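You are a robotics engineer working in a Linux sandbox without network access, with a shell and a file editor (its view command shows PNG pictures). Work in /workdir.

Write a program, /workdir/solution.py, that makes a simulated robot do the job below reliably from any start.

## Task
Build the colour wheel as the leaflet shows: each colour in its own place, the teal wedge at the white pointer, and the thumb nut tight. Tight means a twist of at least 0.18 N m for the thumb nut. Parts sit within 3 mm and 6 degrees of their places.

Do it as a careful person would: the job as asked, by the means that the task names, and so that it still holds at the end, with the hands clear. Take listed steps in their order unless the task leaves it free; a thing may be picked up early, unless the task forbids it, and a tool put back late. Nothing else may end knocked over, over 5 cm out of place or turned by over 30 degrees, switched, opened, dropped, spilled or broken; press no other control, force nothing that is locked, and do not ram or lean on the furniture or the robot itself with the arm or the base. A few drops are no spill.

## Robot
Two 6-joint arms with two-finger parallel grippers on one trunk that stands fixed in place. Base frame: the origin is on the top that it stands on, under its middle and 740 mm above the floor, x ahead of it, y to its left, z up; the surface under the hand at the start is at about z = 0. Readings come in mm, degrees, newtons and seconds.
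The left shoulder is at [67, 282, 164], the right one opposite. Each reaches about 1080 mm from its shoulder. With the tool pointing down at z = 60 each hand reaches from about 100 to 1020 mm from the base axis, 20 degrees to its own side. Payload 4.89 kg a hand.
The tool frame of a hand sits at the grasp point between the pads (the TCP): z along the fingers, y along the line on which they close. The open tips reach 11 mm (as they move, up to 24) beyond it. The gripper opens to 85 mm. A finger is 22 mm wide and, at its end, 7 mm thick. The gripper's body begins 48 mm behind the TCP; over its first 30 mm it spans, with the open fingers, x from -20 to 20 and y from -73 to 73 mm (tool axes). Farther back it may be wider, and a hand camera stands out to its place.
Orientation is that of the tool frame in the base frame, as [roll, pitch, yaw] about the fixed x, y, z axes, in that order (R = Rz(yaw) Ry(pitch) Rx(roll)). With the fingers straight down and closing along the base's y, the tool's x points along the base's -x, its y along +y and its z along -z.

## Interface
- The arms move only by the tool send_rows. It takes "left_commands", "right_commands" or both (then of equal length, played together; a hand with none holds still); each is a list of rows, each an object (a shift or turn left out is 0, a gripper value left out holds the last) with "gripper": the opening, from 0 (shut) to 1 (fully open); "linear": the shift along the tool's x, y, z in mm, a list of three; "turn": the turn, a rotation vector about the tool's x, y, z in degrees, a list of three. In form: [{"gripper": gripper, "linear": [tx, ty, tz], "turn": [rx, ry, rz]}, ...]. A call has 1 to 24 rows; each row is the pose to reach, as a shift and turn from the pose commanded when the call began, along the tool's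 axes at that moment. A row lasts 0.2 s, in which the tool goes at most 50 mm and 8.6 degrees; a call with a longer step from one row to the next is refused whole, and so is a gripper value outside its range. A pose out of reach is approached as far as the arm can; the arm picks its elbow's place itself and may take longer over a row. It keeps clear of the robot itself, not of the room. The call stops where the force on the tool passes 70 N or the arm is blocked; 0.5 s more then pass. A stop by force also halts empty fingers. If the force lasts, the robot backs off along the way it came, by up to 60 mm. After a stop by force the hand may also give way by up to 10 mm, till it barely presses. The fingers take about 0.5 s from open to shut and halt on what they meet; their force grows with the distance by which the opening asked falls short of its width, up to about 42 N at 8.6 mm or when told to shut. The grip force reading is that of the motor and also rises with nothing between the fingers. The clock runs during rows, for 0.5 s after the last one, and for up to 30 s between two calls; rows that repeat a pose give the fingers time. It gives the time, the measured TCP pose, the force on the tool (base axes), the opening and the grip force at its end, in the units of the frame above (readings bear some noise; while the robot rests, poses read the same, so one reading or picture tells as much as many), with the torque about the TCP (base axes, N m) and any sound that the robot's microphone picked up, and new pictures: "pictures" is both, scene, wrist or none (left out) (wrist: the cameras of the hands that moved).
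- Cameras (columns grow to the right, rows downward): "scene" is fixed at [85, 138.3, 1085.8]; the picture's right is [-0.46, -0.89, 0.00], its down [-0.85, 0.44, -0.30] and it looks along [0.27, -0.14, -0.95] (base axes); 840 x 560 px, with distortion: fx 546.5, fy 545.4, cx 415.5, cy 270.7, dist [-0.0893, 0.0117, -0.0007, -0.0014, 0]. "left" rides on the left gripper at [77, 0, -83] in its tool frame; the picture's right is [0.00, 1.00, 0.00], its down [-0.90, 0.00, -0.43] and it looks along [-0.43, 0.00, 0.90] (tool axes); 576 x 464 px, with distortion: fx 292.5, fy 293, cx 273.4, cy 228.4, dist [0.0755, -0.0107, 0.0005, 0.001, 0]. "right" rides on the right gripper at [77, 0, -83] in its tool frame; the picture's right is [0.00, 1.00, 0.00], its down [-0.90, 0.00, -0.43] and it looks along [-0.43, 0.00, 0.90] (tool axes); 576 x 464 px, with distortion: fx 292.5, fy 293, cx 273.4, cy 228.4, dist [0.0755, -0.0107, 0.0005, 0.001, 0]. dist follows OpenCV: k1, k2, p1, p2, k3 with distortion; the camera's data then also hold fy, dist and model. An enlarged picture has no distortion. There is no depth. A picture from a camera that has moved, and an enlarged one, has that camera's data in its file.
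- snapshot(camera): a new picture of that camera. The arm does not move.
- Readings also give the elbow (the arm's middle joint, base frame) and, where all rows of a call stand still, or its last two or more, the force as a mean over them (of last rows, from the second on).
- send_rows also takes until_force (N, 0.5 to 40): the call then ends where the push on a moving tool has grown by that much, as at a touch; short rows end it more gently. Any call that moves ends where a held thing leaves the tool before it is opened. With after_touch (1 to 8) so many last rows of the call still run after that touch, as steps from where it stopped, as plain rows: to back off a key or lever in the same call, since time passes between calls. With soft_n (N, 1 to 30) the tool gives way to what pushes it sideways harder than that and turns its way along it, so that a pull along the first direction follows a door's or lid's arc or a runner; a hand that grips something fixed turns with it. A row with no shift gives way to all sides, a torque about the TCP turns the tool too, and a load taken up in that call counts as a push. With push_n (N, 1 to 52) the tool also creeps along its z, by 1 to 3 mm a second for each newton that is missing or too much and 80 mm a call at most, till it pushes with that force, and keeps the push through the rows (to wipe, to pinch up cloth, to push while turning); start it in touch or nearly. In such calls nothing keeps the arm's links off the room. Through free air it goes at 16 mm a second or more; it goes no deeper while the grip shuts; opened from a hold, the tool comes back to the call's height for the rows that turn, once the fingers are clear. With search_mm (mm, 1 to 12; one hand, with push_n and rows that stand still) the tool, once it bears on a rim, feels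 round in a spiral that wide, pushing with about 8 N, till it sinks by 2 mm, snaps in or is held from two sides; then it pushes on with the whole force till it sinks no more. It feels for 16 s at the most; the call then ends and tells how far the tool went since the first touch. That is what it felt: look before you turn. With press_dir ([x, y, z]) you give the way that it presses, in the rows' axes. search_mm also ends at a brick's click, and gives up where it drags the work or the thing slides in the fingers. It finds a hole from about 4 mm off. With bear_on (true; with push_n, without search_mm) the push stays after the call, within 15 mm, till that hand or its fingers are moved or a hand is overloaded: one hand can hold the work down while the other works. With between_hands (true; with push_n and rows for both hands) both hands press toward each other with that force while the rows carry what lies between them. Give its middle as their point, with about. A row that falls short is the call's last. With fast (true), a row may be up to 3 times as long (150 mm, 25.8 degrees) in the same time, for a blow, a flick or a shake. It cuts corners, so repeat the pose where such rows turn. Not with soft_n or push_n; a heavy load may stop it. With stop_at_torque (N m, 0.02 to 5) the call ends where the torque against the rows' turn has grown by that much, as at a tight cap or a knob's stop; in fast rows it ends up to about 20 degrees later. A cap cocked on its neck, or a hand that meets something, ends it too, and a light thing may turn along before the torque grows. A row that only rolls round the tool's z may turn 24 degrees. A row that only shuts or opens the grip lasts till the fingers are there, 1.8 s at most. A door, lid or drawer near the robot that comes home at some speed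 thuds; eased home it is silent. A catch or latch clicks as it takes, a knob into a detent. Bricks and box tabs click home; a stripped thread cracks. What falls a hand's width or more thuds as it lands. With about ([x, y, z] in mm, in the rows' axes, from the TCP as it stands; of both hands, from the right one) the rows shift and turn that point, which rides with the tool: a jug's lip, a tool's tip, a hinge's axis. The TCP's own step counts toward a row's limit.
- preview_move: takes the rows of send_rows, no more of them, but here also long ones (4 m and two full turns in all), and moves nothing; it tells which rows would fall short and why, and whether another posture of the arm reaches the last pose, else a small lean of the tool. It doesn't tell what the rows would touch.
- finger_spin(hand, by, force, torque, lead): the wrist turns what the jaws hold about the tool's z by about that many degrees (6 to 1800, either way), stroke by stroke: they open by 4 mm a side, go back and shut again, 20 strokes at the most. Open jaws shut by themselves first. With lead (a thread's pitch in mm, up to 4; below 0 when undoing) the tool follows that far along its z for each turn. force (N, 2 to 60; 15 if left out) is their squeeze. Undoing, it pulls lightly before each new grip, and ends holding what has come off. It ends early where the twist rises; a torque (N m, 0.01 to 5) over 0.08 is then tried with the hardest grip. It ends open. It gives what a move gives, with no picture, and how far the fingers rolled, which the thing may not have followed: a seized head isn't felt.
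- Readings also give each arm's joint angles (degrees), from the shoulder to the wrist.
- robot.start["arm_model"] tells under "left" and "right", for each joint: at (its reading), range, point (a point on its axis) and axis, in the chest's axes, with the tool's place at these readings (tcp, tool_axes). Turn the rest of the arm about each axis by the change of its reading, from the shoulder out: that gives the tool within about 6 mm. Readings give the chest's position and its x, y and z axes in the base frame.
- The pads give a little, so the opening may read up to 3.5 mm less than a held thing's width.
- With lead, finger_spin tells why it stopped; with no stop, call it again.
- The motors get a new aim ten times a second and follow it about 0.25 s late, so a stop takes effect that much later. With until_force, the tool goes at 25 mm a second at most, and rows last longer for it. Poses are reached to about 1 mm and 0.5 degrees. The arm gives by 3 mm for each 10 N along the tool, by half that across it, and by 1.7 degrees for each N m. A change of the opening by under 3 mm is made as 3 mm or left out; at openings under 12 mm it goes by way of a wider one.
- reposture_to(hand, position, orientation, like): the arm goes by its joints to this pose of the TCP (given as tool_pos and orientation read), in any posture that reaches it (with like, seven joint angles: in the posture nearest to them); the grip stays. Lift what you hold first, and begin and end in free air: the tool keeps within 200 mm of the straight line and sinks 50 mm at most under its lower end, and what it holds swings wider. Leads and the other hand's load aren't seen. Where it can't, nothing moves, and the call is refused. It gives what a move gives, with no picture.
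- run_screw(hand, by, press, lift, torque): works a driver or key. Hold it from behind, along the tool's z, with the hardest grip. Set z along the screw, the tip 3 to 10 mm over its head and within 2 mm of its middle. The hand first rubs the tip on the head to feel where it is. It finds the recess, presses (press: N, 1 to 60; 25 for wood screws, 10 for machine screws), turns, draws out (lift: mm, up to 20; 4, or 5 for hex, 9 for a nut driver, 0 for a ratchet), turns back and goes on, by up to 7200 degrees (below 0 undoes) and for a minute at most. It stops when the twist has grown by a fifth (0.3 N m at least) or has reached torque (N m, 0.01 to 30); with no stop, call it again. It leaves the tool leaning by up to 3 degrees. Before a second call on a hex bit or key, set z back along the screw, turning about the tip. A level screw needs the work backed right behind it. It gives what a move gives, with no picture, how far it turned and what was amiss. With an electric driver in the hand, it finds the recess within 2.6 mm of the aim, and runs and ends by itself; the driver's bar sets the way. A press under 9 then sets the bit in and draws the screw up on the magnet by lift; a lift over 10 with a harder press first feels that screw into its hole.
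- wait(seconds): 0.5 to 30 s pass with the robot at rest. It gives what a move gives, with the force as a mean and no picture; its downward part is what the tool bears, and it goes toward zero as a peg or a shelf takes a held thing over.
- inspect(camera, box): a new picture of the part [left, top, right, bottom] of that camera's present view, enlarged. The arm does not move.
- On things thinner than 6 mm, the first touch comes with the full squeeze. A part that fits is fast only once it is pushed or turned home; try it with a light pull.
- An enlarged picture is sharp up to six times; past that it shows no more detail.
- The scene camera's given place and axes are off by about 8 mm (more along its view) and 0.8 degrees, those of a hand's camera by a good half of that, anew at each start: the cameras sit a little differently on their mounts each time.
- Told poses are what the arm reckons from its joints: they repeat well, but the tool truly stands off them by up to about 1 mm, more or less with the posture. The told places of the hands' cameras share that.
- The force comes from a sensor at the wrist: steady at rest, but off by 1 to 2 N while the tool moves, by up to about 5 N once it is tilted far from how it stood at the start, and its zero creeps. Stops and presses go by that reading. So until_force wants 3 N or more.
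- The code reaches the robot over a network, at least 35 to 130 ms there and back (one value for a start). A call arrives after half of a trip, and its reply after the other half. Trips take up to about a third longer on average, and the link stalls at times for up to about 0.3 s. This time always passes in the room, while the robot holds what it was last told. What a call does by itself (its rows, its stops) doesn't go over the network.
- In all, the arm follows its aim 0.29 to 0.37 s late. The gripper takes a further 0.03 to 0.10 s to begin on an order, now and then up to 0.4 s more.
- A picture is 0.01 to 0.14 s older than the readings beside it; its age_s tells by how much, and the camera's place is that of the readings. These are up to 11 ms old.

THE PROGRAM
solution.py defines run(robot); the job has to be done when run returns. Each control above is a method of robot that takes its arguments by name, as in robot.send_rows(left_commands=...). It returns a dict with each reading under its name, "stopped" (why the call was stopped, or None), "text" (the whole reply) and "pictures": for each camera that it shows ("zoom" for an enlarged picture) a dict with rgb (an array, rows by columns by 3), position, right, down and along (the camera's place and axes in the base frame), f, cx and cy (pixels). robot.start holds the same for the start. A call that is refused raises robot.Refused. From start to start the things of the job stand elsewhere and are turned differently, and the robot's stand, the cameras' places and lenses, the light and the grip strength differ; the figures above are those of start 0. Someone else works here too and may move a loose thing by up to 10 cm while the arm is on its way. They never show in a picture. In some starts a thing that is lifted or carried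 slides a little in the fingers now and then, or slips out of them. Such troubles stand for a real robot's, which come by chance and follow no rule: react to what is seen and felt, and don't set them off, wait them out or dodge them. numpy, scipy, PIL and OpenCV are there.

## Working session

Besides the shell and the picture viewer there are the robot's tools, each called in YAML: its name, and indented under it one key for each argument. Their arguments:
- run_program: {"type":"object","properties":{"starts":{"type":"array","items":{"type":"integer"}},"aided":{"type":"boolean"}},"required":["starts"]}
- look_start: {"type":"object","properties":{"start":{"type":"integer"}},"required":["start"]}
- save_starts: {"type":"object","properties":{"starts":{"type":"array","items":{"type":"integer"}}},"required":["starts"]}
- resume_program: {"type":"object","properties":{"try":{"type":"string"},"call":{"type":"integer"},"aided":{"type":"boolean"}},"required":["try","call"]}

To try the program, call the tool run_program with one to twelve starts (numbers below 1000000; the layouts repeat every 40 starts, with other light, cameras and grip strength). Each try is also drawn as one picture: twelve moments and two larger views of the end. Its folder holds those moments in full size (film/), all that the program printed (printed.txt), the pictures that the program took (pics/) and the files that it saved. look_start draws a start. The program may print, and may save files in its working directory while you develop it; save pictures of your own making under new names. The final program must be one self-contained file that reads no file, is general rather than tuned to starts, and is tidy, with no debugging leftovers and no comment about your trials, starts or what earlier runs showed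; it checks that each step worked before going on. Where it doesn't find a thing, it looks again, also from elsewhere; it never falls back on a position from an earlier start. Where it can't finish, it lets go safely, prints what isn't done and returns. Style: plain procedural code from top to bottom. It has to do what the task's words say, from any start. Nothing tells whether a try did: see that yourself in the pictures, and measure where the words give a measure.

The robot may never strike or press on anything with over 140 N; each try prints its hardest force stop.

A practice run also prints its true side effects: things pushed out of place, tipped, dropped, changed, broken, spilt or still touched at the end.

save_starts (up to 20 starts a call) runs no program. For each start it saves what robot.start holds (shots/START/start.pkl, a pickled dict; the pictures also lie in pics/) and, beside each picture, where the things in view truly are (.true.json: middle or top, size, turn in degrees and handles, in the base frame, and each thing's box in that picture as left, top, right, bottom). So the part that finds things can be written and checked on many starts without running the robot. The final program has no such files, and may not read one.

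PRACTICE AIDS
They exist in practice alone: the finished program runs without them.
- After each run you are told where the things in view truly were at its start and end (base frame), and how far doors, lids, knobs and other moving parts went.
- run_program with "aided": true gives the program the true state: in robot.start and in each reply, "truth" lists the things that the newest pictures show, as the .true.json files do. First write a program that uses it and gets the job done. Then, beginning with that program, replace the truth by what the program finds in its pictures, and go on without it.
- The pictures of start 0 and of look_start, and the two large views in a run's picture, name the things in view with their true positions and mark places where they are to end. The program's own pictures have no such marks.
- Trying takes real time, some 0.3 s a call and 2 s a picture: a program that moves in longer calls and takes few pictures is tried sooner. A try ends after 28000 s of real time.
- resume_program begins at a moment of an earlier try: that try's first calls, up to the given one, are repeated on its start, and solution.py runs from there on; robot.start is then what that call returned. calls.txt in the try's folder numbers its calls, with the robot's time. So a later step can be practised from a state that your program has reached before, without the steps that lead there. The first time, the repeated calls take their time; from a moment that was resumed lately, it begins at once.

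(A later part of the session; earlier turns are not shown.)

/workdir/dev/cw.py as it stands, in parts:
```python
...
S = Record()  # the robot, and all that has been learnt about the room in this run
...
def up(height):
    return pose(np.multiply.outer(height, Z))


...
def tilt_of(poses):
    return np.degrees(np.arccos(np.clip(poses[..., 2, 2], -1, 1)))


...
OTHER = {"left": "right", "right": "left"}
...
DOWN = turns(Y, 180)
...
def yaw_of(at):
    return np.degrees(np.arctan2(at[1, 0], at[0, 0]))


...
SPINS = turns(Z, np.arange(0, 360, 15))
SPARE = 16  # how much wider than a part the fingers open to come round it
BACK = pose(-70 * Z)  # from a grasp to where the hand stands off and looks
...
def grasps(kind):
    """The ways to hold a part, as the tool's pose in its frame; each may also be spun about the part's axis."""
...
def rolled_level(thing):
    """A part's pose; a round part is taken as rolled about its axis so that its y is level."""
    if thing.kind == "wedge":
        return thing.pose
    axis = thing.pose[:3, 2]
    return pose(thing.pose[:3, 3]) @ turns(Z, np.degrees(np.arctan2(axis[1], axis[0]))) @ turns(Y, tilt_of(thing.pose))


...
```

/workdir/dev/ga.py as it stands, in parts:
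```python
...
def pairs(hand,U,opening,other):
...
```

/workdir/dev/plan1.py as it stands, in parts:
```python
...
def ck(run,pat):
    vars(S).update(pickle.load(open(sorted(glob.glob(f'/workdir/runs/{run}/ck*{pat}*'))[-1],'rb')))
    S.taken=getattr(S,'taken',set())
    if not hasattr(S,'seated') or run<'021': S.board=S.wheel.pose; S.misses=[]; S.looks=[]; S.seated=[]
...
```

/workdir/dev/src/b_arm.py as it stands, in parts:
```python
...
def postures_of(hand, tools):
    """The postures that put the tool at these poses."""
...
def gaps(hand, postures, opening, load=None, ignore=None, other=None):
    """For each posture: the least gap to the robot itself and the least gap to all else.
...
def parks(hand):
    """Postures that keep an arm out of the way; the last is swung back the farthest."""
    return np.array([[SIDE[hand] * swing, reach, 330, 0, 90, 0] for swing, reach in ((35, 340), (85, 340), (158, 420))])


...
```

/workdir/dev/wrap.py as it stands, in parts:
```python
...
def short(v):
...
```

```bash
cd /workdir/dev; cat src/g_job.py; cat wrap.py; cat build.py; cat plan1.py; cat ed.py; cat lg.sh; cat t3.py; cat leaf.py
```

```text
# ---------------------------------------------------------------- the job

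def attempt(name):
    """Takes a part to its seat or, if it lies too awkwardly for that, to a better rest. Tells whether it is seated."""
    plan = plan_grasp(name)
    if plan is None or not take(name, plan):
        return False
    hand, thing = plan.hand, S.things[name]
    on_stud = thing.kind in ("hub", "washer", "nut") and norm((thing.pose - S.wheel.pose)[:2, 3]) < 5
    placed = on_stud and thing.kind == "nut"
    if not placed:
        rise(hand, max((96 if on_stud else 80) - thing.pose[2, 3], 30))
        placed = plan.rest is None and put_in(hand, name)
    if placed:
        fast = thing.kind != "nut" or tighten(hand, thing)
        let_go(hand, thing.width + 10)
        return fast and (check_seat(hand, name) or in_seat(name))
    if holds(hand, thing) and plan.rest is None:
        S.misses.append((hand, posture(hand)))
        rise(hand, 45)
    if holds(hand, thing):
        put_down(hand, thing, plan.rest or 0)
    if width(hand) > thing.width + 4:
        if plan.rest is None:
            overview()
        return False
    thing.pose = tool(hand) @ thing.held  # it has slipped out: look first under where the hand was
    thing.pose[2, 3] = min(grounds_near(middle_of(thing), 0))
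    over_seat = norm((thing.pose - S.wheel.pose @ seat_of(name))[:2, 3]) < 15
    return over_seat and thing.kind != "nut" and in_seat(name)


def install(name):
    """Brings one part into its seat, with as many fresh looks and grasps as that takes."""
    S.looks, S.misses = [], []
    for tries in range(1, 15):
        if not find_part(name):
            return
        if attempt(name):
            S.seated.append(name)
            note_wheel(S.wheel.pose)
            return
        if tries % 5 == 0:  # the find may be a mistaken one
            del S.things[name]


def review(names):
    """Looks over the whole wheel, and strikes out those of the parts that are not in their seats."""
    view = overview()
    for name in names:
        if name in S.seated and not ((view and shows_seated(view, name)) or in_seat(name)):
            S.seated.remove(name)


def install_all(names):
    """Seats these parts; one that fails gets another go when the others are out of the way."""
    for _ in range(3):
        for name in names:
            if name not in S.seated:
                install(name)
        review(names)
        if all(name in S.seated for name in names):
            return True
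    return False


def build():
    if not locate_wheel():
        return
    for hand in SIDE:
        calibrate(hand)
    if not S.hands:
        return
    survey()
    wedges, discs, stack = list(KIT)[:10], list(KIT)[10:14], list(KIT)[14:]
    for names in wedges, discs, *([name] for name in stack), discs:
        if not install_all(names):
            return


def begin(robot):
    S.robot, S.now = robot, robot.start
    S.aim = {hand: tool(hand) for hand in SIDE}
    S.mount = {hand: inv(tool(hand)) @ camera_of(robot.start["pictures"][hand]) for hand in SIDE}
    S.skew = {hand: np.eye(4) for hand in SIDE}
    S.board_tones = {hand: np.zeros(3) for hand in SIDE}
    S.wheel, S.board, S.pointer, S.things, S.taken = Record(kind="wheel"), None, 0.0, {}, set()
    S.hands, S.seated, S.looks, S.misses = [], [], [], []


def run(robot):
    begin(robot)
    try:
        build()
    except robot.Refused as refusal:
        print("The robot refused a step:", refusal)
        for hand in SIDE:
            if width(hand) < 40:  # it may hold a part: set that down on whatever is under it
                feel(hand, up(30 - tool(hand)[2, 3]) @ S.aim[hand], 4)
                let_go(hand, width(hand) + SPARE)
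    missing = [name for name in KIT if name not in S.seated]
    print("Not done: " + ", ".join(missing) if missing else "The wheel is built and the thumb nut is tight.")
"""dev wrapper: logs to log.txt, saves fits and checkpoints"""
import sys,os,time,pickle,traceback,copy
import numpy as np, cv2
cv2.setNumThreads(1)
import cw
from cw import *
np.set_printoptions(precision=2,suppress=True,linewidth=200)
LOG=open('log.txt','a',buffering=1); depth=[0]; calls=[0]; stack=[]; cur=['']; lastreply=[None]; lastprev=['']
def log(*a): print(f"{calls[0]:4d} {S.now['t'] if hasattr(S,'now') else 0:6.1f} "+' '*depth[0]+' '.join(str(x) for x in a),file=LOG)
def short(v):
    if isinstance(v,np.ndarray):
        if v.shape==(4,4): return f"<{v[:3,3].round(1)} t{tilt_of(v):.1f}>"
        return str(v.round(1)) if v.size<8 else f"arr{v.shape}"
    if isinstance(v,Record):
        if hasattr(v,'rgb'): return f"view({v.hand})"
        if hasattr(v,'cost'): return f"plan({v.hand} cost {v.cost:.0f} rest {v.rest} w{v.width} lean {180-tilt_of(v.tool):.0f} U{postures_of(v.hand,v.part@v.tool).round()})"
        return f"{v.kind}{middle_of(v).round(1)}t{tilt_of(v.pose):.0f}"+(f" s{v.score:.2f}" if hasattr(v,'score') else '')+(f" c{(v.colour*100).round()}" if hasattr(v,'colour') else '')
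    if isinstance(v,(list,tuple)): return '['+', '.join(short(x) for x in v)+']'
    if isinstance(v,dict): return '{..}'
    if isinstance(v,float): return f"{v:.2f}"
    return str(v)
class Proxy:
    def __init__(s,r): s.r=r; s.start=r.start; s.Refused=r.Refused
    def __getattr__(s,k):
        f=getattr(s.r,k)
        def g(**kw):
            try: r=f(**kw)
            except s.Refused as x: log('REFUSED',k,x); calls[0]+=1; raise
            calls[0]+=1
            if k=='send_rows': lastreply[0]=r
            if k=='preview_move': lastprev[0]=r['text']
            if r.get('stopped') or k=='finger_spin' or 'search_mm' in kw or 'sound' in r['text'] or 'heard' in r['text']:
                h='left' if 'left_commands' in kw or kw.get('hand')=='left' else 'right'
                log('!',k,r.get('stopped'),'|',' '.join(l for l in r['text'].split('\n') if not l.startswith(('left','right','chest','t:','stopped')))[:420],'F',r.get(h+'_force'),'T',r.get(h+'_wrist_torque'),'P',r.get(h+'_tool_pos'),'w',r.get(h+'_grip_width'))
            return r
        return g
def state(): return {k:v for k,v in vars(S).items() if k not in('robot','now')}
def trace(n,args=True):
    f=getattr(cw,n)
    def g(*a,**k):
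        if n=='install': cur[0]=a[0]
        if n in('install','tighten','put_in'): pickle.dump(state(),open(f'ck_{calls[0]:04d}_{n}_{cur[0].replace(" ","_")}.pkl','wb'))
        if args: log(n,*[short(x)[:70] for x in a])
        depth[0]+=1; stack.append(n); t=time.process_time()
        try: r=f(*a,**k)
        finally: depth[0]-=1; stack.pop()
        if args or not(r is True or r is np.True_ or isinstance(r,np.ndarray) or (n=='found_seated' and r is False)): log(' =',n,short(r),f"cpu{time.process_time()-t:.1f}" if time.process_time()-t>1 else '')
        return r
    setattr(cw,n,g)
def install_hooks():
    for n in 'locate_wheel calibrate survey install spot take put_in put_down tighten review in_seat'.split(): hasattr(cw,n) and trace(n)
    for n in 'plan_grasp detect check_seat carry travel make_way feel see_held see_wheel shows_seated twist rise'.split(): hasattr(cw,n) and trace(n,False)
    send0=cw.send
    def send(h,path,*a,**k):
        r=send0(h,path,*a,**k)
        if not r and not lastreply[0].get('stopped'): log('send short',h,'U',postures_of(h,path[-1]).round(),'at',posture(h).round(),'J',S.now[h+'_joint angles'],'|',' '.join(l for l in lastreply[0]['text'].split('\n') if not l.startswith(('left','right','chest','t:')))[:300])
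        return r
    cw.send=send
    reach0=cw.in_reach
    def in_reach(h,path):
        r=reach0(h,path)
        if not r: log('in_reach False',h,postures_of(h,path[-1]).round(),len(path),' '.join(lastprev[0].split('\n'))[:600])
        return r
    cw.in_reach=in_reach
    straight0=cw.straight
    def straight(h,*a,**k):
        r=straight0(h,*a,**k)
        if stack and stack[-1]=='twist': log('tz',S.now[h+'_wrist_torque'][2])
        return r
    cw.straight=straight
    holds0=cw.holds
    def holds(h,t):
        r=holds0(h,t)
        if not r: log('holds False',width(h),t.width)
        return r
    cw.holds=holds
    home0=cw.home_in
    def home_in(h,g):
        c=calls[0]; home0(h,g); log('home_in',calls[0]-c,(tool(h)-g)[:3,3].round(2))
    cw.home_in=home_in
    fit0=cw.fit; os.makedirs('fits',exist_ok=True); cnt=[0]
    def save(view,**kw):
        v=copy.copy(view); del v.tones; v.rgb=cv2.imencode('.png',view.rgb)[1]; cnt[0]+=1
        pickle.dump(dict(view=v,name=cur[0],call=calls[0],**kw),open(f'fits/{cnt[0]:04d}_{stack[-1] if stack else ""}.pkl','wb')); return cnt[0]
    last=[None]
    def fit(view,kind,guess,reach,*a,**k):
        at,s=fit0(view,kind,guess,reach,*a,**k)
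        if stack and stack[-1] in('take','see_held','see_wheel','shows_seated'):
            n=save(view,kind=kind,guess=guess,at=at,score=s,reach=reach,a=a) if last[0] is not view else ''; last[0]=view
            log('fit',n,stack[-1],kind,f"s{s:.2f}",'d',(at-guess)[:3,3].round(2),'r',turn_of(at@inv(guess)).round(1))
        return at,s
    cw.fit=fit
    det0=cw.detect
    def detect(view,kinds,ground=8):
        r=det0(view,kinds,ground); log('saved',save(view,kinds=list(kinds),ground=ground,found=r,S={k:v for k,v in state().items() if k!='things'})); return r
    cw.detect=detect
def resume(robot,path):
    vars(S).update(pickle.load(open(path,'rb'))); S.robot=robot; S.now=robot.start
    s0=pickle.load(open('/workdir/shots/0/start.pkl','rb')); robot.start=dict(robot.start,pictures=s0['pictures'])
def main(robot,body=None):
    install_hooks(); p=Proxy(robot)
    try: (body or cw.run)(p)
    except Exception: log(traceback.format_exc()); print(traceback.format_exc()[-600:])
    log('END cpu',round(time.process_time()))
import glob,sys
src=''.join(open(f).read() for f in sorted(glob.glob('/workdir/dev/src/*.py')))
open('/workdir/dev/cw.py','w').write(src)
"""offline planning from a checkpoint"""
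from fv import *
import wrap
def ck(run,pat):
    vars(S).update(pickle.load(open(sorted(glob.glob(f'/workdir/runs/{run}/ck*{pat}*'))[-1],'rb')))
    S.taken=getattr(S,'taken',set())
    if not hasattr(S,'seated') or run<'021': S.board=S.wheel.pose; S.misses=[]; S.looks=[]; S.seated=[]
if __name__=='__main__':
  for run,name,flip in ('012_start7','grey disc',0),('012_start7','grey disc',1),('012_start20','white disc',0),('012_start20','white disc',1),('012_start2','thumb nut',0),('014_start13','thumb nut',0),('012_start7','thumb nut',0),('012_start20','thumb nut',0),('012_start34','thumb nut',0):
    ck(run,'install'); t=S.things[name]; c=middle_of(t)
    if 'nut' in name:
        for n in KIT:
            if n!=name and n in S.things: S.things[n].pose=S.wheel.pose@seat_of(n)
        t.pose=pose((c[0],c[1],13.5))@turns(Y,180*(run in('012_start2','014_start13')))@pose(-13.5*Z)
    elif flip: t.pose=t.pose@pose(22*Z)@turns(X,180)
    for k in range(5):
        t0=time.time(); p=plan_grasp(name); print(run,name,wrap.short(t)[:34],'->',wrap.short(p),round(time.time()-t0,1))
        if p is None or p.rest is None: break
        t.held=inv(p.tool); t.width=p.width; goals=(rests(p.hand,t,p.rest)[:,None]@SPINS).reshape(-1,4,4); cost=work_effort(p.hand,up(5)@goals@p.tool,p.width,t); t.pose=goals[cost.argmin()]
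def sub(f,a,b):
    f='/workdir/dev/src/'+f; s=open(f).read(); assert s.count(a)==1,(f,a,s.count(a)); open(f,'w').write(s.replace(a,b))
def func(f,name,new):
    """replace a whole top-level function"""
    import re
    f='/workdir/dev/src/'+f; s=open(f).read(); m=re.search(r'^def '+name+r'\(.*?(?=^\S|\Z)',s,re.S|re.M) if False else None
    a=s.index('def '+name+'('); m=re.search(r'\n\n\n\S',s[a:]); b=a+m.start() if m else len(s.rstrip('\n'))
    open(f,'w').write(s[:a]+new.strip('\n')+s[b:] if new else s[:a-3]+s[b:])
#!/bin/bash
# lg.sh run part nlines [skip]
awk -v p="install $2" 'index($0,p){f=1} f' /workdir/runs/$1/log.txt | grep -v "saved\|fit  see_held" | sed -E 's/stopped in row ([0-9]+) \([a-z]+ hand\): the force on the tool changed.* F /touch row \1 F /; s/  +/ /g' | awk '{k=$3 $4 $5 $6 $7; if($3=="in_reach" && k==p) next; p=k; print}' | tail -n +${4:-1} | head -${3:-40} | cut -c1-${W:-170}
from plan1 import *
def leaf(points):
    x,y,z=np.moveaxis(apply(inv(S.board),points),-1,0); return 0.587*z-0.81*(x-165),y
def rep(hand,U,tag):
    tools,links,_=arm_at(hand,U[None]); out=[]
    for k in range(3,9):
        p=np.linspace(links[k][0][0],links[k][1][0],7); g,y=leaf(p); out.append(f"L{k} {(g-LINK_RADII[k]).min():.0f}(y{y[g.argmin()]:.0f})")
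    b=hand_balls(40); g,y=leaf(apply(tools[0],b[:,:3])); print(tag,U.round(),*out,'hand',(g-b[:,3]).min().round())
ck('024_start129','put_in_teal'); t=S.things['teal wedge']
rep('right',postures_of('right',S.wheel.pose@seat_of('teal wedge')@inv(t.held)),'129 teal')
for f in sorted(glob.glob('/workdir/runs/024_start133/fits/*')):
    d=pickle.load(open(f,'rb'))
    if 680<d['call']<835:
        ck('024_start133','install_thumb'); v=d['view']; U=postures_of(v.hand,v.tool)
        if min((leaf(arm_at(v.hand,U[None])[1][4:9].reshape(-1,3))[0]))<150: rep(v.hand,U,f"{d['call']} {f.split('/')[-1][:-4]} {v.hand}")
import cv2,glob,sys,numpy as np
sift=cv2.SIFT_create()
def shift(a,b):
    (ka,da),(kb,db)=a,b
    m=[x for x,y in cv2.BFMatcher().knnMatch(da,db,k=2) if x.distance<0.6*y.distance]
    d=np.array([np.subtract(kb[x.trainIdx].pt,ka[x.queryIdx].pt) for x in m]).reshape(-1,2); n=np.linalg.norm(d,axis=1)
    return int((n<0.6).sum()),int(((n>1)&(n<30)).sum())
for r in sorted(glob.glob('/workdir/runs/'+sys.argv[1])):
    fs=sorted(glob.glob(r+'/film/*'))
    ims=[cv2.imread(f) for f in fs]; ims=[i for i in ims if i.shape==ims[0].shape]
    F=[]
    for im in ims:
        g=cv2.cvtColor(im,cv2.COLOR_BGR2GRAY); hsv=cv2.cvtColor(im,cv2.COLOR_BGR2HSV)
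        white=((hsv[...,1]<40)&(g>np.percentile(g,90))).astype(np.uint8); white=cv2.morphologyEx(white,cv2.MORPH_CLOSE,np.ones((25,25)))
        white[200:]=0
        F.append(sift.detectAndCompute(g,white))
    print(r[-12:],' '.join('%d/%d'%shift(F[0],f) for f in F[1:]))
```

```bash
cd /workdir/dev; export OMP_NUM_THREADS=1 OPENBLAS_NUM_THREADS=1; cat fv.py; cat tr.py; W=230 ./lg.sh 024_start131 thumb 14; ls ../runs/024_start131 | head -60; nproc
```

```text
from tv import *
np.set_printoptions(precision=2,suppress=True,linewidth=200)
def load(f):
    d=pickle.load(open(f,'rb')); v=d['view']; v.rgb=cv2.imdecode(v.rgb,1)
    light=np.log(v.rgb.astype(np.float32)+30); v.tones=cv2.GaussianBlur(light@np.float32([[0.33,1.1,0],[0.45,-1.1,0.8],[0.22,0,-0.8]]),(0,0),.8); return d
def show(d,scale=1):
    v=d['view']
    if 'found' in d: return draw(v,[(t.kind,t.pose,f"{t.kind} {t.score:.2f}") for t in d['found']],scale)
    return draw(v,[(d['kind'],d['at'],f"{d['score']:.2f}")],scale)
if __name__=='__main__':
    # fv.py cols width run:n,n,n ...
    ims=[]
    for a in sys.argv[3:]:
        r,ns=a.split(':')
        for n in ns.split(','):
            raw=n.endswith('r'); d=load(glob.glob(f'/workdir/runs/{r}/fits/{int(n.rstrip("r")):04d}*')[0]); ims.append(d['view'].rgb if raw else show(d))
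    sheet(ims,int(sys.argv[1]),int(sys.argv[2]))
import json,glob
def truth(s):
    D={}
    for f in glob.glob(f'/workdir/shots/{s}/pics/*.true.json'):
        for t in json.load(open(f))['things']: D[t['name']]=t
    return D
if __name__=='__main__':
    for s in range(40):
        D=truth(s); 
        b=[t for n,t in D.items() if 'base' in n or 'wheel' in n]
        o=[]
        for n,t in D.items():
            c=t['centre']
            k=n.split()[0][:3]+('D' if 'disc' in n else '')
            o.append(f"{k}{c[0]:.0f},{c[1]:.0f}"+(f"t{t['tilt']:.0f}" if t.get('tilt') else '')+('_' if t['foot_top_z'][0]==0 and not t.get('tilt') else ''))
        print(s,' '.join(o))
 744 910.5 install thumb nut
 744 910.5 spot thumb nut [ 151.2 -368.6 13.5] 210 170 0.15
 748 914.9 = detect [nut[ 152.1 -369.9 13.5]t180 s0.82 c[18. 5. 28.]] 
 748 914.9 = spot True 
 748 914.9 = plan_grasp None 
 748 914.9 spot thumb nut [ 152.1 -369.9 13.5] 210 170 0.15
 752 918.8 = detect [nut[ 151.7 -369.5 13.5]t180 s0.81 c[-51. 6. 22.]] 
 752 918.8 = spot True 
 752 918.8 = plan_grasp None 
 752 918.8 spot thumb nut [ 151.7 -369.5 13.5] 210 170 0.15
 756 923.1 = detect [nut[ 152.1 -369.3 13.5]t180 s0.83 c[-48. 6. 23.]] 
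 756 923.1 = spot True 
 756 923.1 = plan_grasp None 
 756 923.1 spot thumb nut [ 152.1 -369.3 13.5] 210 170 0.15
calls.txt
ck_0074_install_teal_wedge.pkl
ck_0088_put_in_teal_wedge.pkl
ck_0108_install_navy_wedge.pkl
ck_0122_put_in_navy_wedge.pkl
ck_0149_install_plum_wedge.pkl
ck_0163_put_in_plum_wedge.pkl
ck_0187_install_pink_wedge.pkl
ck_0201_put_in_pink_wedge.pkl
ck_0226_install_red_wedge.pkl
ck_0242_put_in_red_wedge.pkl
ck_0262_install_coral_wedge.pkl
ck_0276_put_in_coral_wedge.pkl
ck_0303_install_mustard_wedge.pkl
ck_0320_put_in_mustard_wedge.pkl
ck_0346_install_cream_wedge.pkl
ck_0362_put_in_cream_wedge.pkl
ck_0379_put_in_cream_wedge.pkl
ck_0402_install_brown_wedge.pkl
ck_0416_put_in_brown_wedge.pkl
ck_0440_install_sage_wedge.pkl
ck_0456_put_in_sage_wedge.pkl
ck_0481_install_white_disc.pkl
ck_0495_put_in_white_disc.pkl
ck_0518_install_grey_disc.pkl
ck_0532_put_in_grey_disc.pkl
ck_0555_install_black_disc.pkl
ck_0583_put_in_black_disc.pkl
ck_0605_install_gold_disc.pkl
ck_0619_put_in_gold_disc.pkl
ck_0661_install_hub_plate.pkl
ck_0675_put_in_hub_plate.pkl
ck_0705_install_washer.pkl
ck_0719_put_in_washer.pkl
ck_0744_install_thumb_nut.pkl
ck_0934_install_thumb_nut.pkl
ck_1074_install_thumb_nut.pkl
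film
film.png
fits
log.txt
pics
printed.txt
solution.py
1
```

```bash
cd /workdir/dev; cat ga.py | head -60; echo ------; cat gc.py | head -60; ls ../runs
```

```text
import pickle,glob,re,collections,numpy as np
import cw
from cw import *
np.set_printoptions(precision=1,suppress=True,linewidth=200)
D=[d for f in glob.glob('../runs/023_*/guard.pkl') for d in pickle.load(open(f,'rb'))]
B=[]
for d in D:
    t=d['text']; p=d['path']; n=len(p)
    if 'every row' in t: d['edge']=p[-1]; d['open']=True; B.append(d); continue
    m=re.search(r'row ([\d, ]+) \(row (\d+): ([^;]*); short by ([\d.]+) mm and ([\d.]+)',t)
    if not m: continue
    rows=[int(x) for x in m[1].split(',')]; k=int(m[2])
    if k<=d['lead'] or float(m[5])>3 or 'meet' not in m[3] or rows!=list(range(k,n+1)): continue
    way=unit((p[-1]-p[-2])[:3,3]); d['edge']=pose(-way*float(m[4]))@p[k-1]; d['open']=False; d['why']=m[3]; B.append(d)
def pairs(hand,U,opening,other):
    tools,links,allowed=arm_at(hand,U[None]); balls=hand_balls(opening); share=np.linspace(0,1,7)[:,None]
    pts=np.hstack([a[:,None]+share*(b-a)[:,None] for a,b in links[2:8]]+[apply(tools,balls[:,:3])])[0]
    rad=np.r_[np.repeat(LINK_RADII[2:8],7),balls[:,3]]
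    names=[f'L{k}' for k in range(2,8) for _ in range(7)]+(['tip']*10+['fin']*8+['f14','f14b','knuck','b20','b27'])*2+['cam','camarm','back']
    ol=arm_at(OTHER[hand],other[None])[1]; out=[]
    for k,first in ((0,21),(1,21),(2,21),(4,42)):
        g=segment_distance(pts[first:],*links[k][:,0])-rad[first:]-LINK_RADII[k]; out.append((g.min(),f'own{k}',names[first+g.argmin()]))
    for k in range(9):
        g=segment_distance(pts,*ol[k][:,0])-rad-LINK_RADII[k]-8; out.append((g.min(),f'oth{k}',names[g.argmin()]))
    for nm,a,b,r in (('foot',0*Z,60*Z,45),('bar',95*Z-100*X,95*Z+50*X,22),('post',83*Z,1090*Z-245*X,25)):
        g=segment_distance(pts,a,b)-rad-r; out.append((g.min(),nm,names[g.argmin()]))
    return sorted(out)
if __name__=='__main__':
    pickle.dump(B,open('guardB.pkl','wb'))
    T=collections.defaultdict(list)
    for d in B:
        g=pairs(d['hand'],postures_of(d['hand'],d['edge']),d['opening'],d['other'])[0]
        T[(g[1],g[2],d['open'])].append(g[0])
    print(len(B))
    for k in sorted(T): print(k,len(T[k]),np.percentile(T[k],[0,10,50,90,100]))
------
from ga import *
from scipy.optimize import least_squares
E=[d for d in B if not d['open'] and d['zone']!='post']
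pre=[]
for d in E:
    U=postures_of(d['hand'],d['edge']); tools,links,_=arm_at(d['hand'],U[None]); ol=arm_at(OTHER[d['hand']],d['other'][None])[1]
    pre.append((tools[0],links[:,:,0],ol[:,:,0]))
T=np.array([p[0] for p in pre]); L=np.array([p[1] for p in pre]); O=np.array([p[2] for p in pre]); OP=np.array([d['opening'] for d in E]); zone=np.array([d['zone'] for d in E])
BL=np.array([hand_balls(o) for o in OP]); n=BL.shape[1]
names=np.array((['tip']*10+['fin']*8+['f14','f14b','knuck','b20','b27'])*2+['cam','camarm','back']+['L7']*7+['L6']*7)
share=np.linspace(0,1,7)[:,None]
P=np.concatenate([np.einsum('nij,nkj->nki',T[:,:3,:3],BL[:,:,:3])+T[:,None,:3,3]]+[L[:,k,0][:,None]+share*(L[:,k,1]-L[:,k,0])[:,None] for k in (7,6)],1)
R=np.concatenate([BL[:,:,3],np.full((len(E),14),40.)],1)
def model(v,detail=False):
    r=R+sum((names==nm)*v[7+i] for i,nm in enumerate(['knuck','b20','cam','back','L7']))
    out=[]
    for A,extra in ((L,0),(O,v[6])):
        foot=A[:,0,0]
        out.append(norm(P-(foot+v[0]*Z)[:,None],axis=-1)-r-v[1])
        out.append(segment_distance(P,(foot+v[2]*Z)[:,None],(foot+v[3]*Z)[:,None])-r-v[4]-extra)
        out.append(segment_distance(P,A[:,1,0][:,None],A[:,1,1][:,None])-r-v[5]-extra)
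        if A is O:
            for k in (2,3,4): out.append(segment_distance(P,A[:,k,0][:,None],A[:,k,1][:,None])-r-LINK_RADII[k]-8)
    out=np.array(out)
    if detail: return out.min(2).argmin(0),names[out.min(0).argmin(1)],out.min((0,2))
    return out.min((0,2))-14
v0=np.array([48,89,140,184,66,66,-3,0,0,0,0,0.])
s=least_squares(model,v0,loss='soft_l1',f_scale=3); print(s.x)
for v in (s.x,np.array([48,88,0,184,64,67,0,0,0,0,0,0.])):
    a,b,g=model(v,True); print('all',np.percentile(g,[0,5,25,50,75,90,95,100]))
    for k in np.unique(a):
        for nm in np.unique(b[a==k]):
            m=(a==k)&(b==nm)
            if m.sum()>8: print(k,nm,m.sum(),np.percentile(g[m],[0,10,50,90,100]))
002_start1
004_start0
005_start0
006_start0
006_start2
006_start7
007_start0
007_start1
007_start2
007_start3
007_start4
007_start5
008_start0
008_start2
008_start7
009_start0
009_start1
009_start10
009_start13
009_start2
009_start3
009_start4
009_start5
009_start6
009_start7
009_start8
009_start9
010_start40
010_start42
010_start47
010_start49
010_start50
010_start53
010_start57
010_start60
010_start74
010_start78
011_start0
011_start3
012_start0
012_start10
012_start13
012_start2
012_start20
012_start34
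012_start7
012_start9
013_start0
013_start1
014_start0
014_start1
014_start10
014_start13
014_start2
014_start34
015_start2
016_start0
017_start0
018_start0
019_start0
020_start0
021_start0
021_start11
021_start13
021_start2
021_start20
021_start34
021_start38
021_start7
022_start13
023_start0
023_start11
023_start2
024_start120
024_start121
024_start122
024_start124
024_start127
024_start129
024_start131
024_start133
024_start135
024_start140
024_start147
024_start159
```

```bash
cd /workdir/dev; export OMP_NUM_THREADS=1 OPENBLAS_NUM_THREADS=1; cat > t5.py <<'EOF'
from plan1 import *
import ga
ck('024_start131','0744'); t=S.things['thumb nut']; print(wrap.short(t), S.hands, S.board[:3,3], yaw_of(S.board))
for n,o in S.things.items():
    if n not in S.seated: print(n, wrap.short(o))
spun=rolled_level(t)@SPINS
for hand in S.hands:
    for g in grasps('nut'):
        tools=spun@g.tool; slant=tilt_of(DOWN@tools)
        if slant.min()>56: continue
        res=[]
        for at,opening in ((tools,g.width+SPARE),(tools,g.width),(tools@BACK,g.width+SPARE),(tools@up(-25),g.width+SPARE),(up(12)@tools@up(-12),g.width)):
            own,rest=gaps(hand,postures_of(hand,at),opening,ignore=t,other=parks(OTHER[hand])[-1]); res.append((own,rest))
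        res=np.array(res); own=res[:,0].min(0); rest=res[:,1].min(0); ok=(rest>0.6)&(slant<56)
        k=np.argmax(np.where(ok,own,-200)); U=postures_of(hand,tools[k])
        print(hand,g.end,g.lean,g.width,'own',res[:,0,k].round(),'rest',res[:,1,k].round(1),U.round(),ga.pairs(hand,U,g.width+SPARE,parks(OTHER[hand])[-1])[:2] if own[k]>-99 else '')
EOF
python3 t5.py 2>&1 | cut -c1-260
```

```text
nut[ 151.2 -368.6   13.5]t180 s0.75 c[-42.   7.  26.] ['left', 'right'] [354.3  40.5  -0. ] -0.14190033287966516
wheel wheel[354.   40.5  48.1]t0
thumb nut nut[ 151.2 -368.6   13.5]t180 s0.75 c[-42.   7.  26.]
stand washer[ 329.7 -344.9   22.1]t0
left -1 0 18 own [-12. -10. -12.  -8.  -8.] rest [14.1 13.  72.1 35.8 37. ] [-74. 782.  37.   0.  90. 120.] [(np.float64(-15.910944870917547), 'oth0', 'back'), (np.float64(-2.699982214543084), 'oth1', 'b20')]
left -1 12 18 own [-12. -10.  -2.  -6.  -5.] rest [14.1 13.  70.5 27.9 34. ] [-71. 778.  39.   9.  82. -42.] [(np.float64(-8.974537404472343), 'oth0', 'b20'), (np.float64(-2.2060647678889183), 'oth1', 'b20')]
left -1 -12 18 own [ 2.  2. 21.  7.  4.] rest [14.1 13.  70.5 26.5 32.4] [-70. 771.  39.  -5.  79.  63.] [(np.float64(-6.260141615852092), 'oth0', 'back'), (np.float64(3.69295865117698), 'oth1', 'back')]
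left -1 25 18 own [-4. -4. 29.  4. -0.] rest [14.  13.  65.4 24.6 31.6] [ -67.  759.   39.  -16.   71. -132.] [(np.float64(-12.402039145482647), 'oth0', 'cam'), (np.float64(-9.015748243308764), 'oth1', 'cam')]
left -1 -25 18 own [ 6.  5. 46. 17. 10.] rest [14.  13.  65.4 24.6 32.2] [-66. 755.  39.  -3.  65.  82.] [(np.float64(19.857197275962903), 'oth0', 'back'), (np.float64(29.282030453501307), 'oth1', 'back')]
left -1 38 18 own [ 6.  4. 57. 22. 12.] rest [13.9 13.  57.  22.6 31.1] [-62. 737.  39.  -3.  52. -94.] [(np.float64(12.51512062914918), 'oth0', 'cam'), (np.float64(20.621662573762222), 'oth1', 'cam')]
left -1 -38 18 own [ 6.  4. 57. 22. 12.] rest [13.9 13.  57.  22.6 31.1] [-62. 737.  39.  -3.  52.  86.] [(np.float64(22.887498859745847), 'oth0', 'tip'), (np.float64(55.26415387173944), 'oth1', 'back')]
left -1 50 18 own [ 6.  5. 65. 26. 15.] rest [13.7 13.  46.7 20.7 28.1] [-59. 721.  37.  -0.  40. -90.] [(np.float64(23.26881127163027), 'oth0', 'tip'), (np.float64(48.194573097432254), 'oth1', 'cam')]
left -1 -50 18 own [-9. -2. 31.  2.  3.] rest [ 9.2  9.2 42.2 25.2 28.9] [-69. 756.  37. -48.  75.  13.] [(np.float64(7.819614740066697), 'oth0', 'tip'), (np.float64(55.62377110843224), 'bar', 'L6')]
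right -1 0 18 own [-100. -100. -100. -100. -100.] rest [-23.7 -23.7  72.1  15.1  13.7] [ -61.   -0.   37.    0.   90. -152.] 
right -1 12 18 own [-100. -100. -100. -100. -100.] rest [14.1 13.  70.5 28.3 34.9] [ -27.   57.   39.   -6.  101. -119.] 
right -1 -12 18 own [-100. -100. -100. -100. -100.] rest [14.1 13.  70.5 28.3 34.9] [-27.  57.  39.  -6. 101.  61.] 
right -1 25 18 own [-100. -100.   -5. -100. -100.] rest [14.  13.  65.4 27.8 35. ] [ 14. 103.  39.   6. 114. -76.] 
right -1 -25 18 own [-100. -100.  -19. -100. -100.] rest [14.  13.  65.4 31.3 34.3] [ 16. 102.  39.  -0. 115.  89.] 
right -1 38 18 own [ 4.  4. 57. 21. 12.] rest [13.9 13.  57.  22.6 31.1] [  0. 100.  39.  34. 109. -26.] [(np.float64(3.9444780028444484), 'own1', 'cam'), (np.float64(20.51512062914911), 'own0', 'cam')]
right -1 -38 18 own [ 6.  4. 57. 22. 12.] rest [13.9 13.  57.  22.6 31.1] [  0. 100.  39.  34. 109. 154.] [(np.float64(30.88749885974589), 'own0', 'tip'), (np.float64(34.928176403043025), 'own1', 'back')]
right -1 50 18 own [ 6.  5. 65. 26. 15.] rest [13.7 13.  46.7 20.7 28.1] [  5. 106.  37.  47. 110. -18.] [(np.float64(31.26881127163037), 'own0', 'tip'), (np.float64(33.043397016360544), 'own1', 'cam')]
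right -1 -50 18 own [-9. -2. 33.  2.  3.] rest [ 9.2  9.2 42.2 25.2 28.9] [ 40. 111.  37.  37. 127. 141.] [(np.float64(15.819614740066825), 'own0', 'tip'), (np.float64(44.74172756040329), 'own1', 'b20')]
```

View /workdir/runs/024_start131/film.png

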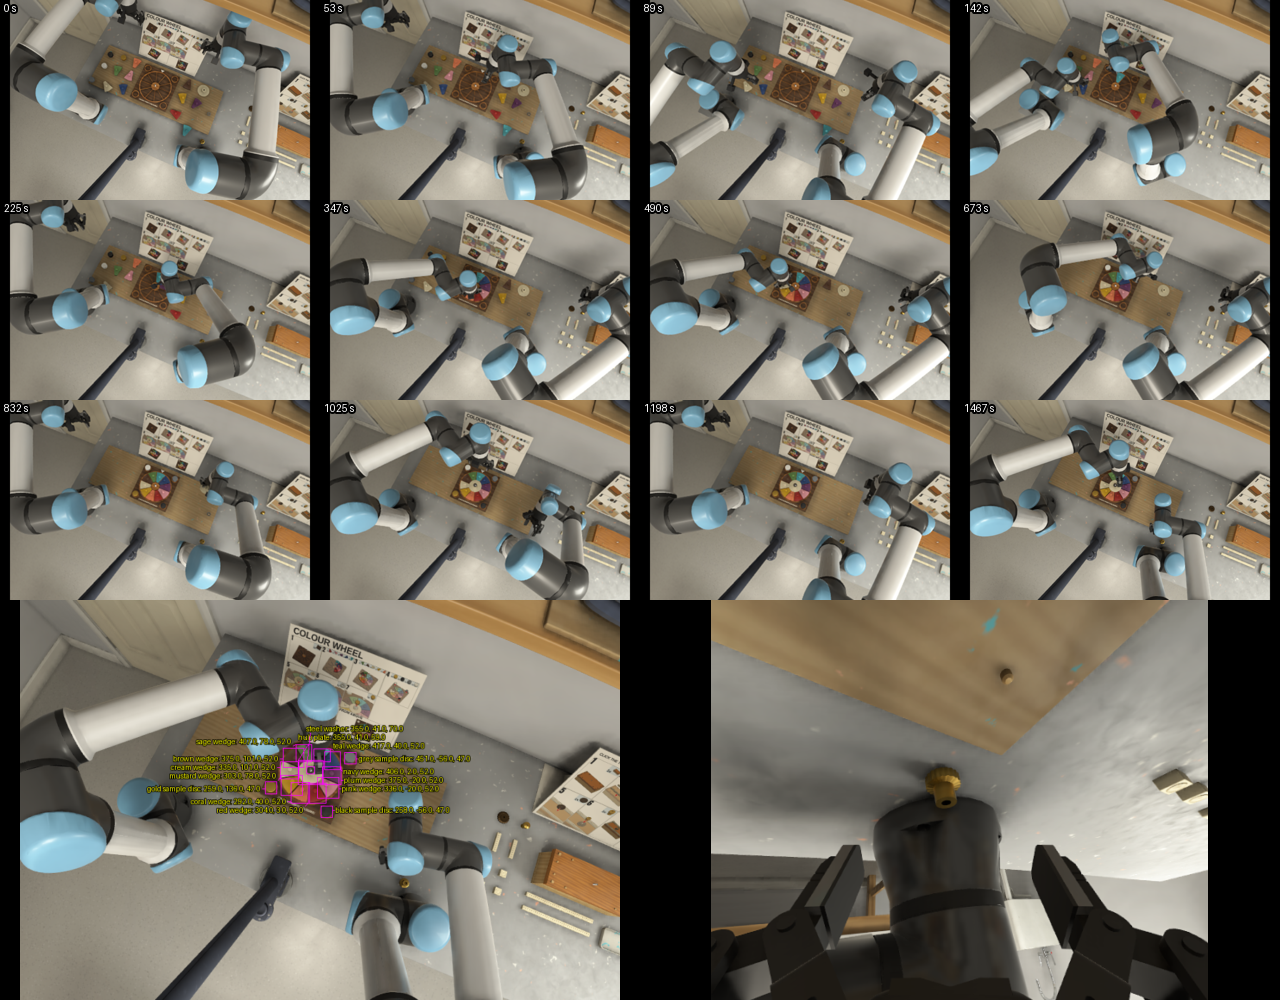

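```bash
cd /workdir/dev; export OMP_NUM_THREADS=1 OPENBLAS_NUM_THREADS=1; python3 t3.py | cut -c1-200; python3 leaf.py '024_*'; sed -n 700,712p ../runs/024_start133/calls.txt | cut -c1-250; ls ../runs/024_start133/film
```

```text
129 teal [ 33. 537.  78.  38.  88.   3.] L3 453(y-247) L4 122(y-70) L5 111(y-87) L6 87(y79) L7 82(y34) L8 34(y5) hand 60.0
790 0162_take left [ -6. 376.  81.  46.  62. -24.] L3 476(y-13) L4 102(y-24) L5 98(y-4) L6 12(y-157) L7 8(y-149) L8 -6(y-216) hand 17.0
024_start120 5/2 40/0 32/0 57/1 65/2 111/1 57/1 97/1 50/2 102/1 167/1
024_start121 41/1 59/1 7/0 13/0 38/1 17/0 16/0 5/0 35/2 25/0 26/0
024_start122 64/1 70/0 80/0 26/0 22/0 60/0 24/0 69/0 51/0 48/0 39/0
024_start124 56/0 97/1 77/1 18/0 107/0 72/0 109/0 105/0 49/1 59/0 165/1
024_start127 2/0 3/0 4/0 9/1 4/1 5/0 5/1 12/1 5/1 1/0 6/1
024_start129 104/0 146/2 10/0 1/45 2/78 2/92 1/71 0/88 2/110 0/84 0/116
024_start131 43/2 77/0 12/0 66/1 33/0 39/0 1/0 74/1 37/0 80/1 49/1
024_start133 65/0 66/2 67/0 62/0 35/1 53/1 53/0 56/0 48/0 0/55 0/57
024_start135 65/1 93/2 35/2 44/2 33/1 49/1 51/0 85/0 92/1 75/1 128/0
024_start140 16/0 126/2 101/2 99/1 96/1 129/0 71/1 118/2 121/2 140/1 68/0
024_start147 0/0 63/2 28/2 38/4 34/3 33/1 21/1 27/2 26/3 51/2 15/0
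024_start159 0/1 0/0 2/0 5/2 6/0 2/1 6/0 7/0 2/0 2/0 2/0
700 859.4 s wait
701 859.4 s inspect
702 860.5 s wait
703 860.6 s inspect
704 861.0 s preview_move
705 862.3 s send_rows
706 863.4 s wait
707 863.4 s inspect
708 864.0 s preview_move
709 867.9 s send_rows
710 869.4 s send_rows
711 870.4 s wait
712 870.4 s inspect
00_0s.png
01_43s.png
02_90s.png
03_134s.png
04_192s.png
05_271s.png
06_434s.png
07_597s.png
08_737s.png
09_863s.png
10_1091s.png
11_1228s.png
```

```bash
cd /workdir/dev; W=200 ./lg.sh 024_start129 teal 45
```

```text
 74 103.6 install teal wedge
 74 103.6 spot teal wedge [ 160.9 -337.9 15.5] 210 170 0.15
 78 110.7 = detect [wedge[ 161.1 -338.2 15.5]t0 s0.81 c[ 10. -69. -22.]] 
 78 110.7 = spot True cpu1.1
 78 110.7 = plan_grasp plan(right cost 63 rest None w15 lean 38 U[ 16. 131. 42. 34. 109. -26.]) 
 78 110.7 take teal wedge plan(right cost 63 rest None w15 lean 38 U[ 16. 131. 42. 34. 109. -2
 82 115.7 fit 10 take wedge s0.78 d [0.22 0.28 0.2 ] r [ 0. -0. -0.]
 86 121.5 = take True 
 88 123.8 put_in right teal wedge
 92 128.2 fit 11 see_held wedge s0.37 d [ 1.96 -0.1 2.61] r [ 1.4 -2.9 0.1]
 94 129.7 fit 12 see_wheel wheel s0.86 d [-0.03 -0.51 -0.39] r [0.1 0. 0.1]
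 97 133.4 fit 13 see_held wedge s0.75 d [0.17 0.12 0.31] r [ 0.3 -0.3 -0. ]
 99 134.7 fit 14 see_wheel wheel s0.87 d [0.02 0.21 0.09] r [0.1 0. 0. ]
 101 140.5 home_in 2 [-0.02 -0.08 -0.28]
 102 140.5 ! send_rows touch row 10 F [-0.5, -0.3, 1.2] T [0.01, -0.13, -0.02] P [433.9, -3.1, 75.2] w 14.5
 103 144.6 = feel False 
 103 144.6 = put_in True 
 107 148.6 fit 15 see_wheel wheel s0.86 d [ 0.11 -0.29 -0.16] r [0. 0. 0.]
 109 149.9 fit 16 shows_seated wedge s0.67 d [-0.77 -0.19 0.05] r [-0. 0.1 0.2]
 109 149.9 = install None cpu2.5
 109 149.9 install navy wedge
 109 149.9 spot navy wedge [155.4 127.2 15.5] 210 170 0.15
 113 153.6 = detect [wedge[155.1 127.4 15.5]t0 s0.77 c[-33. -35. -47.]] 
 113 153.6 = spot True cpu1.1
 113 153.6 = plan_grasp plan(left cost 15 rest None w15 lean 0 U[-46. 280. 41. 0. 90. 14.]) 
 113 153.6 take navy wedge plan(left cost 15 rest None w15 lean 0 U[-46. 280. 41. 0. 90. 14.
 117 158.4 fit 18 take wedge s0.78 d [ 0.15 -0.2 -0.26] r [0.1 0. 0.1]
 121 164.2 = take True 
 123 166.5 put_in left navy wedge
 132 179.3 fit 19 see_held wedge s0.74 d [-1.63 0.43 0.25] r [-0.9 0.2 -0.3]
 134 180.7 fit 20 see_wheel wheel s0.88 d [-0.93 0.73 0.54] r [ 0.1 -0. 0.2]
 137 184.0 fit 21 see_held wedge s0.73 d [-0.11 0.04 0.19] r [-0.1 -0.1 -0. ]
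 139 185.4 fit 22 see_wheel wheel s0.85 d [ 0.02 -0.26 -0.04] r [ 0.1 0. -0. ]
 141 191.2 home_in 2 [-0.23 0.05 -0.46]
 142 191.2 ! send_rows touch row 10 F [-0.2, 0.0, 0.3] T [0.02, -0.02, 0.01] P [409.8, -49.5, 76.7] w 13.9
 143 195.5 = feel False 
 143 195.5 = put_in True 
 147 199.5 fit 23 see_wheel wheel s0.87 d [ 0. -0.28 -0.1 ] r [ 0.1 -0. -0. ]
 149 200.9 fit 24 shows_seated wedge s0.64 d [ 0.15 -0.16 0.07] r [ 0.1 -0.2 0.6]
 149 200.9 = install None cpu2.7
 149 200.9 install plum wedge
 149 200.9 spot plum wedge [ 358.1 -294.5 27.5] 210 170 0.15
 153 205.1 = detect [wedge[ 358.3 -294.5 27.5]t0 s0.74 c[-24. 25. -44.]] 
 153 205.1 = spot True cpu1.0
 153 205.1 = plan_grasp plan(right cost 12 rest None w15 lean 0 U[ -2. 296. 53. 0. 90. -12.]) 
```

```bash
cd /workdir/runs; for r in 024_* 021_*; do echo $r $(grep -c "= spot False" $r/log.txt) holdsF $(grep -c "holds False" $r/log.txt) takeF $(grep -c "= take False" $r/log.txt) putF $(grep -c "= put_in False" $r/log.txt) putdown $(grep -c " put_down [lr]" $r/log.txt) thud $(grep -ci "thud" $r/log.txt) search $(grep -c "search\|felt" $r/log.txt) $(tail -1 $r/log.txt); done; grep -h "holds False" -B3 -A3 024_*/log.txt | cut -c1-220 | head -60
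```

```text
024_start120 1 holdsF 6 takeF 2 putF 1 putdown 0 thud 0 search 0 860 1310.0 END cpu 83
024_start121 0 holdsF 0 takeF 1 putF 0 putdown 0 thud 0 search 0 767 1143.5 END cpu 75
024_start122 0 holdsF 0 takeF 2 putF 0 putdown 2 thud 0 search 0 857 1257.3 END cpu 81
024_start124 1 holdsF 1 takeF 5 putF 0 putdown 0 thud 0 search 0 855 1350.1 END cpu 86
024_start127 2 holdsF 1 takeF 1 putF 0 putdown 2 thud 0 search 0 849 1287.7 END cpu 84
024_start129 0 holdsF 0 takeF 0 putF 0 putdown 0 thud 0 search 0 812 1256.0 END cpu 74
024_start131 60 holdsF 3 takeF 1 putF 1 putdown 0 thud 0 search 0 1213 1466.7 END cpu 182
024_start133 11 holdsF 0 takeF 0 putF 0 putdown 2 thud 0 search 0 881 1227.8 END cpu 93
024_start135 1 holdsF 4 takeF 3 putF 2 putdown 3 thud 0 search 0 960 1413.0 END cpu 93
024_start140 1 holdsF 0 takeF 2 putF 0 putdown 1 thud 0 search 0 846 1226.5 END cpu 84
024_start147 24 holdsF 0 takeF 0 putF 0 putdown 0 thud 0 search 0 885 1305.5 END cpu 99
024_start159 0 holdsF 15 takeF 0 putF 3 putdown 1 thud 0 search 0 890 1268.2 END cpu 83
021_start0 11 holdsF 0 takeF 0 putF 2 putdown 2 thud 0 search 0 1027 878.1 END cpu 97
021_start11 5 holdsF 0 takeF 12 putF 0 putdown 0 thud 0 search 0 1197 1045.5 END cpu 88
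021_start13 0 holdsF 0 takeF 1 putF 11 putdown 11 thud 0 search 0 841 549.5 END cpu 74
021_start2 26 holdsF 3 takeF 1 putF 3 putdown 2 thud 0 search 0 1633 1166.1 END cpu 125
021_start20 0 holdsF 0 takeF 2 putF 0 putdown 0 thud 0 search 0 875 658.1 END cpu 70
021_start34 0 holdsF 0 takeF 3 putF 1 putdown 2 thud 0 search 0 1209 1186.8 END cpu 84
021_start38 3 holdsF 0 takeF 4 putF 3 putdown 4 thud 0 search 0 1216 1493.9 END cpu 107
021_start7 28 holdsF 3 takeF 8 putF 2 putdown 3 thud 0 search 0 1275 1162.1 END cpu 216
 599  825.7   = plan_grasp plan(left cost 7 rest None w36 lean 0 U[  6. 388.  45.  -2.  90.   1.]) 
 599  825.7  take gold disc plan(left cost 7 rest None w36 lean 0 U[  6. 388.  45.  -2.  90.   1.]
 603  830.4   fit 117 take disc s0.86 d [-0.15  0.17 -0.05] r [0.  0.  0.4]
 607  836.7   holds False 0.0 36
 609  839.9   = take False 
 609  839.9  spot gold disc [461.  325.6  22.6] 210 170 0.15
 613  844.6    = detect [disc[460.1 394.5  21.9]t1 s0.88 c[-12.   5.  30.]] cpu1.1
--
 623  857.1  put_in left gold disc
 625  857.1     ! send_rows stopped in row 4 (left hand): the held thing left the tool; the commanded pose is now the measured one |  F [-0.5, -0.6, -0.9] T [0.09, -0.03, 0.0] P [418.5, 288.1, 113.9] w 0.0
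 626  859.8     = travel False 
 626  859.8    holds False 0.0 36
 626  859.8    holds False 0.0 36
 626  859.8    holds False 0.0 36
 626  859.8    = carry None 
 626  859.8   = put_in False 
 626  859.8  holds False 0.0 36
 626  859.8  holds False 0.0 36
 626  859.8  spot gold disc [418.3 288.   19. ] 210 170 0.15
 630  863.7    = detect [] 
 630  863.7   saved 120
--
 563  750.2   = plan_grasp plan(left cost 12 rest None w36 lean 0 U[ 20. 362.  44.  -0.  91. -71.]) 
 563  750.2  take black disc plan(left cost 12 rest None w36 lean 0 U[ 20. 362.  44.  -0.  91. -71.
 567  754.5   fit 113 take disc s0.90 d [ 0.18 -0.03  0.34] r [-0.   0.   0.7]
 571  760.4   holds False 0.0 36
 573  763.4   = take False 
 573  763.4  spot black disc [444.1 421.6  22.9] 210 170 0.15
 577  768.0    = detect [] 
--
 618  848.7   = plan_grasp plan(left cost 7 rest None w36 lean 0 U[  6. 388.  44.  -1.  90.   9.]) 
 618  848.7  take gold disc plan(left cost 7 rest None w36 lean 0 U[  6. 388.  44.  -1.  90.   9.]
 622  853.0   fit 118 take disc s0.88 d [-0.09 -0.05  0.04] r [-0.   0.   0.3]
 626  858.9   holds False 0.0 36
 628  862.0   = take False 
 628  862.0  spot gold disc [460.4 325.8  22.6] 210 170 0.15
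 632  866.7    = detect [] cpu1.1
--
 365  460.7     = travel False 
 365  460.7    = carry None 
 365  460.7   = put_in False 
 365  460.7  holds False 0.0 15
 365  460.7  holds False 0.0 15
 365  460.7  spot cream wedge [323.3 202.1  23.4] 210 170 0.15
 369  463.2    = detect [wedge[311.2 234.9  27.5]t0 s0.65 c[ 46. -11.  -9.]] 
 369  463.2   saved 67
--
 559  701.0   = plan_grasp plan(left cost 13 rest None w36 lean 0 U[  19.  363.   45.    2.   92. -137.]) 
 559  701.0  take black disc plan(left cost 13 rest None w36 lean 0 U[  19.  363.   45.    2.   92.
 563  705.3   fit 110 take disc s0.80 d [ 0.36 -0.26 -0.  ] r [-0.1 -1.3 -0.7]
 567  710.8   holds False 0.0 36
 569  713.7   = take False 
 569  713.7  spot black disc [443.5 420.3  22.7] 210 170 0.15
 573  718.3    = detect [disc[375.4 407.9  22.5]t1 s0.83 c[-64. -14. -20.]] 
--
 227  301.2   ! send_rows stopped in row 6 (left hand): the held thing left the tool; the commanded pose is now the measured one |  F [-0.3, 0.2, -0.2] T [-0.06, -0.01, 0.0] P [359.1, 179.6, 120.5] w 0.0
 228  304.2   = rise False 
 228  304.2  put_in left pink wedge
 228  304.2    holds False 0.0 15
 228  304.2    = carry None 
```

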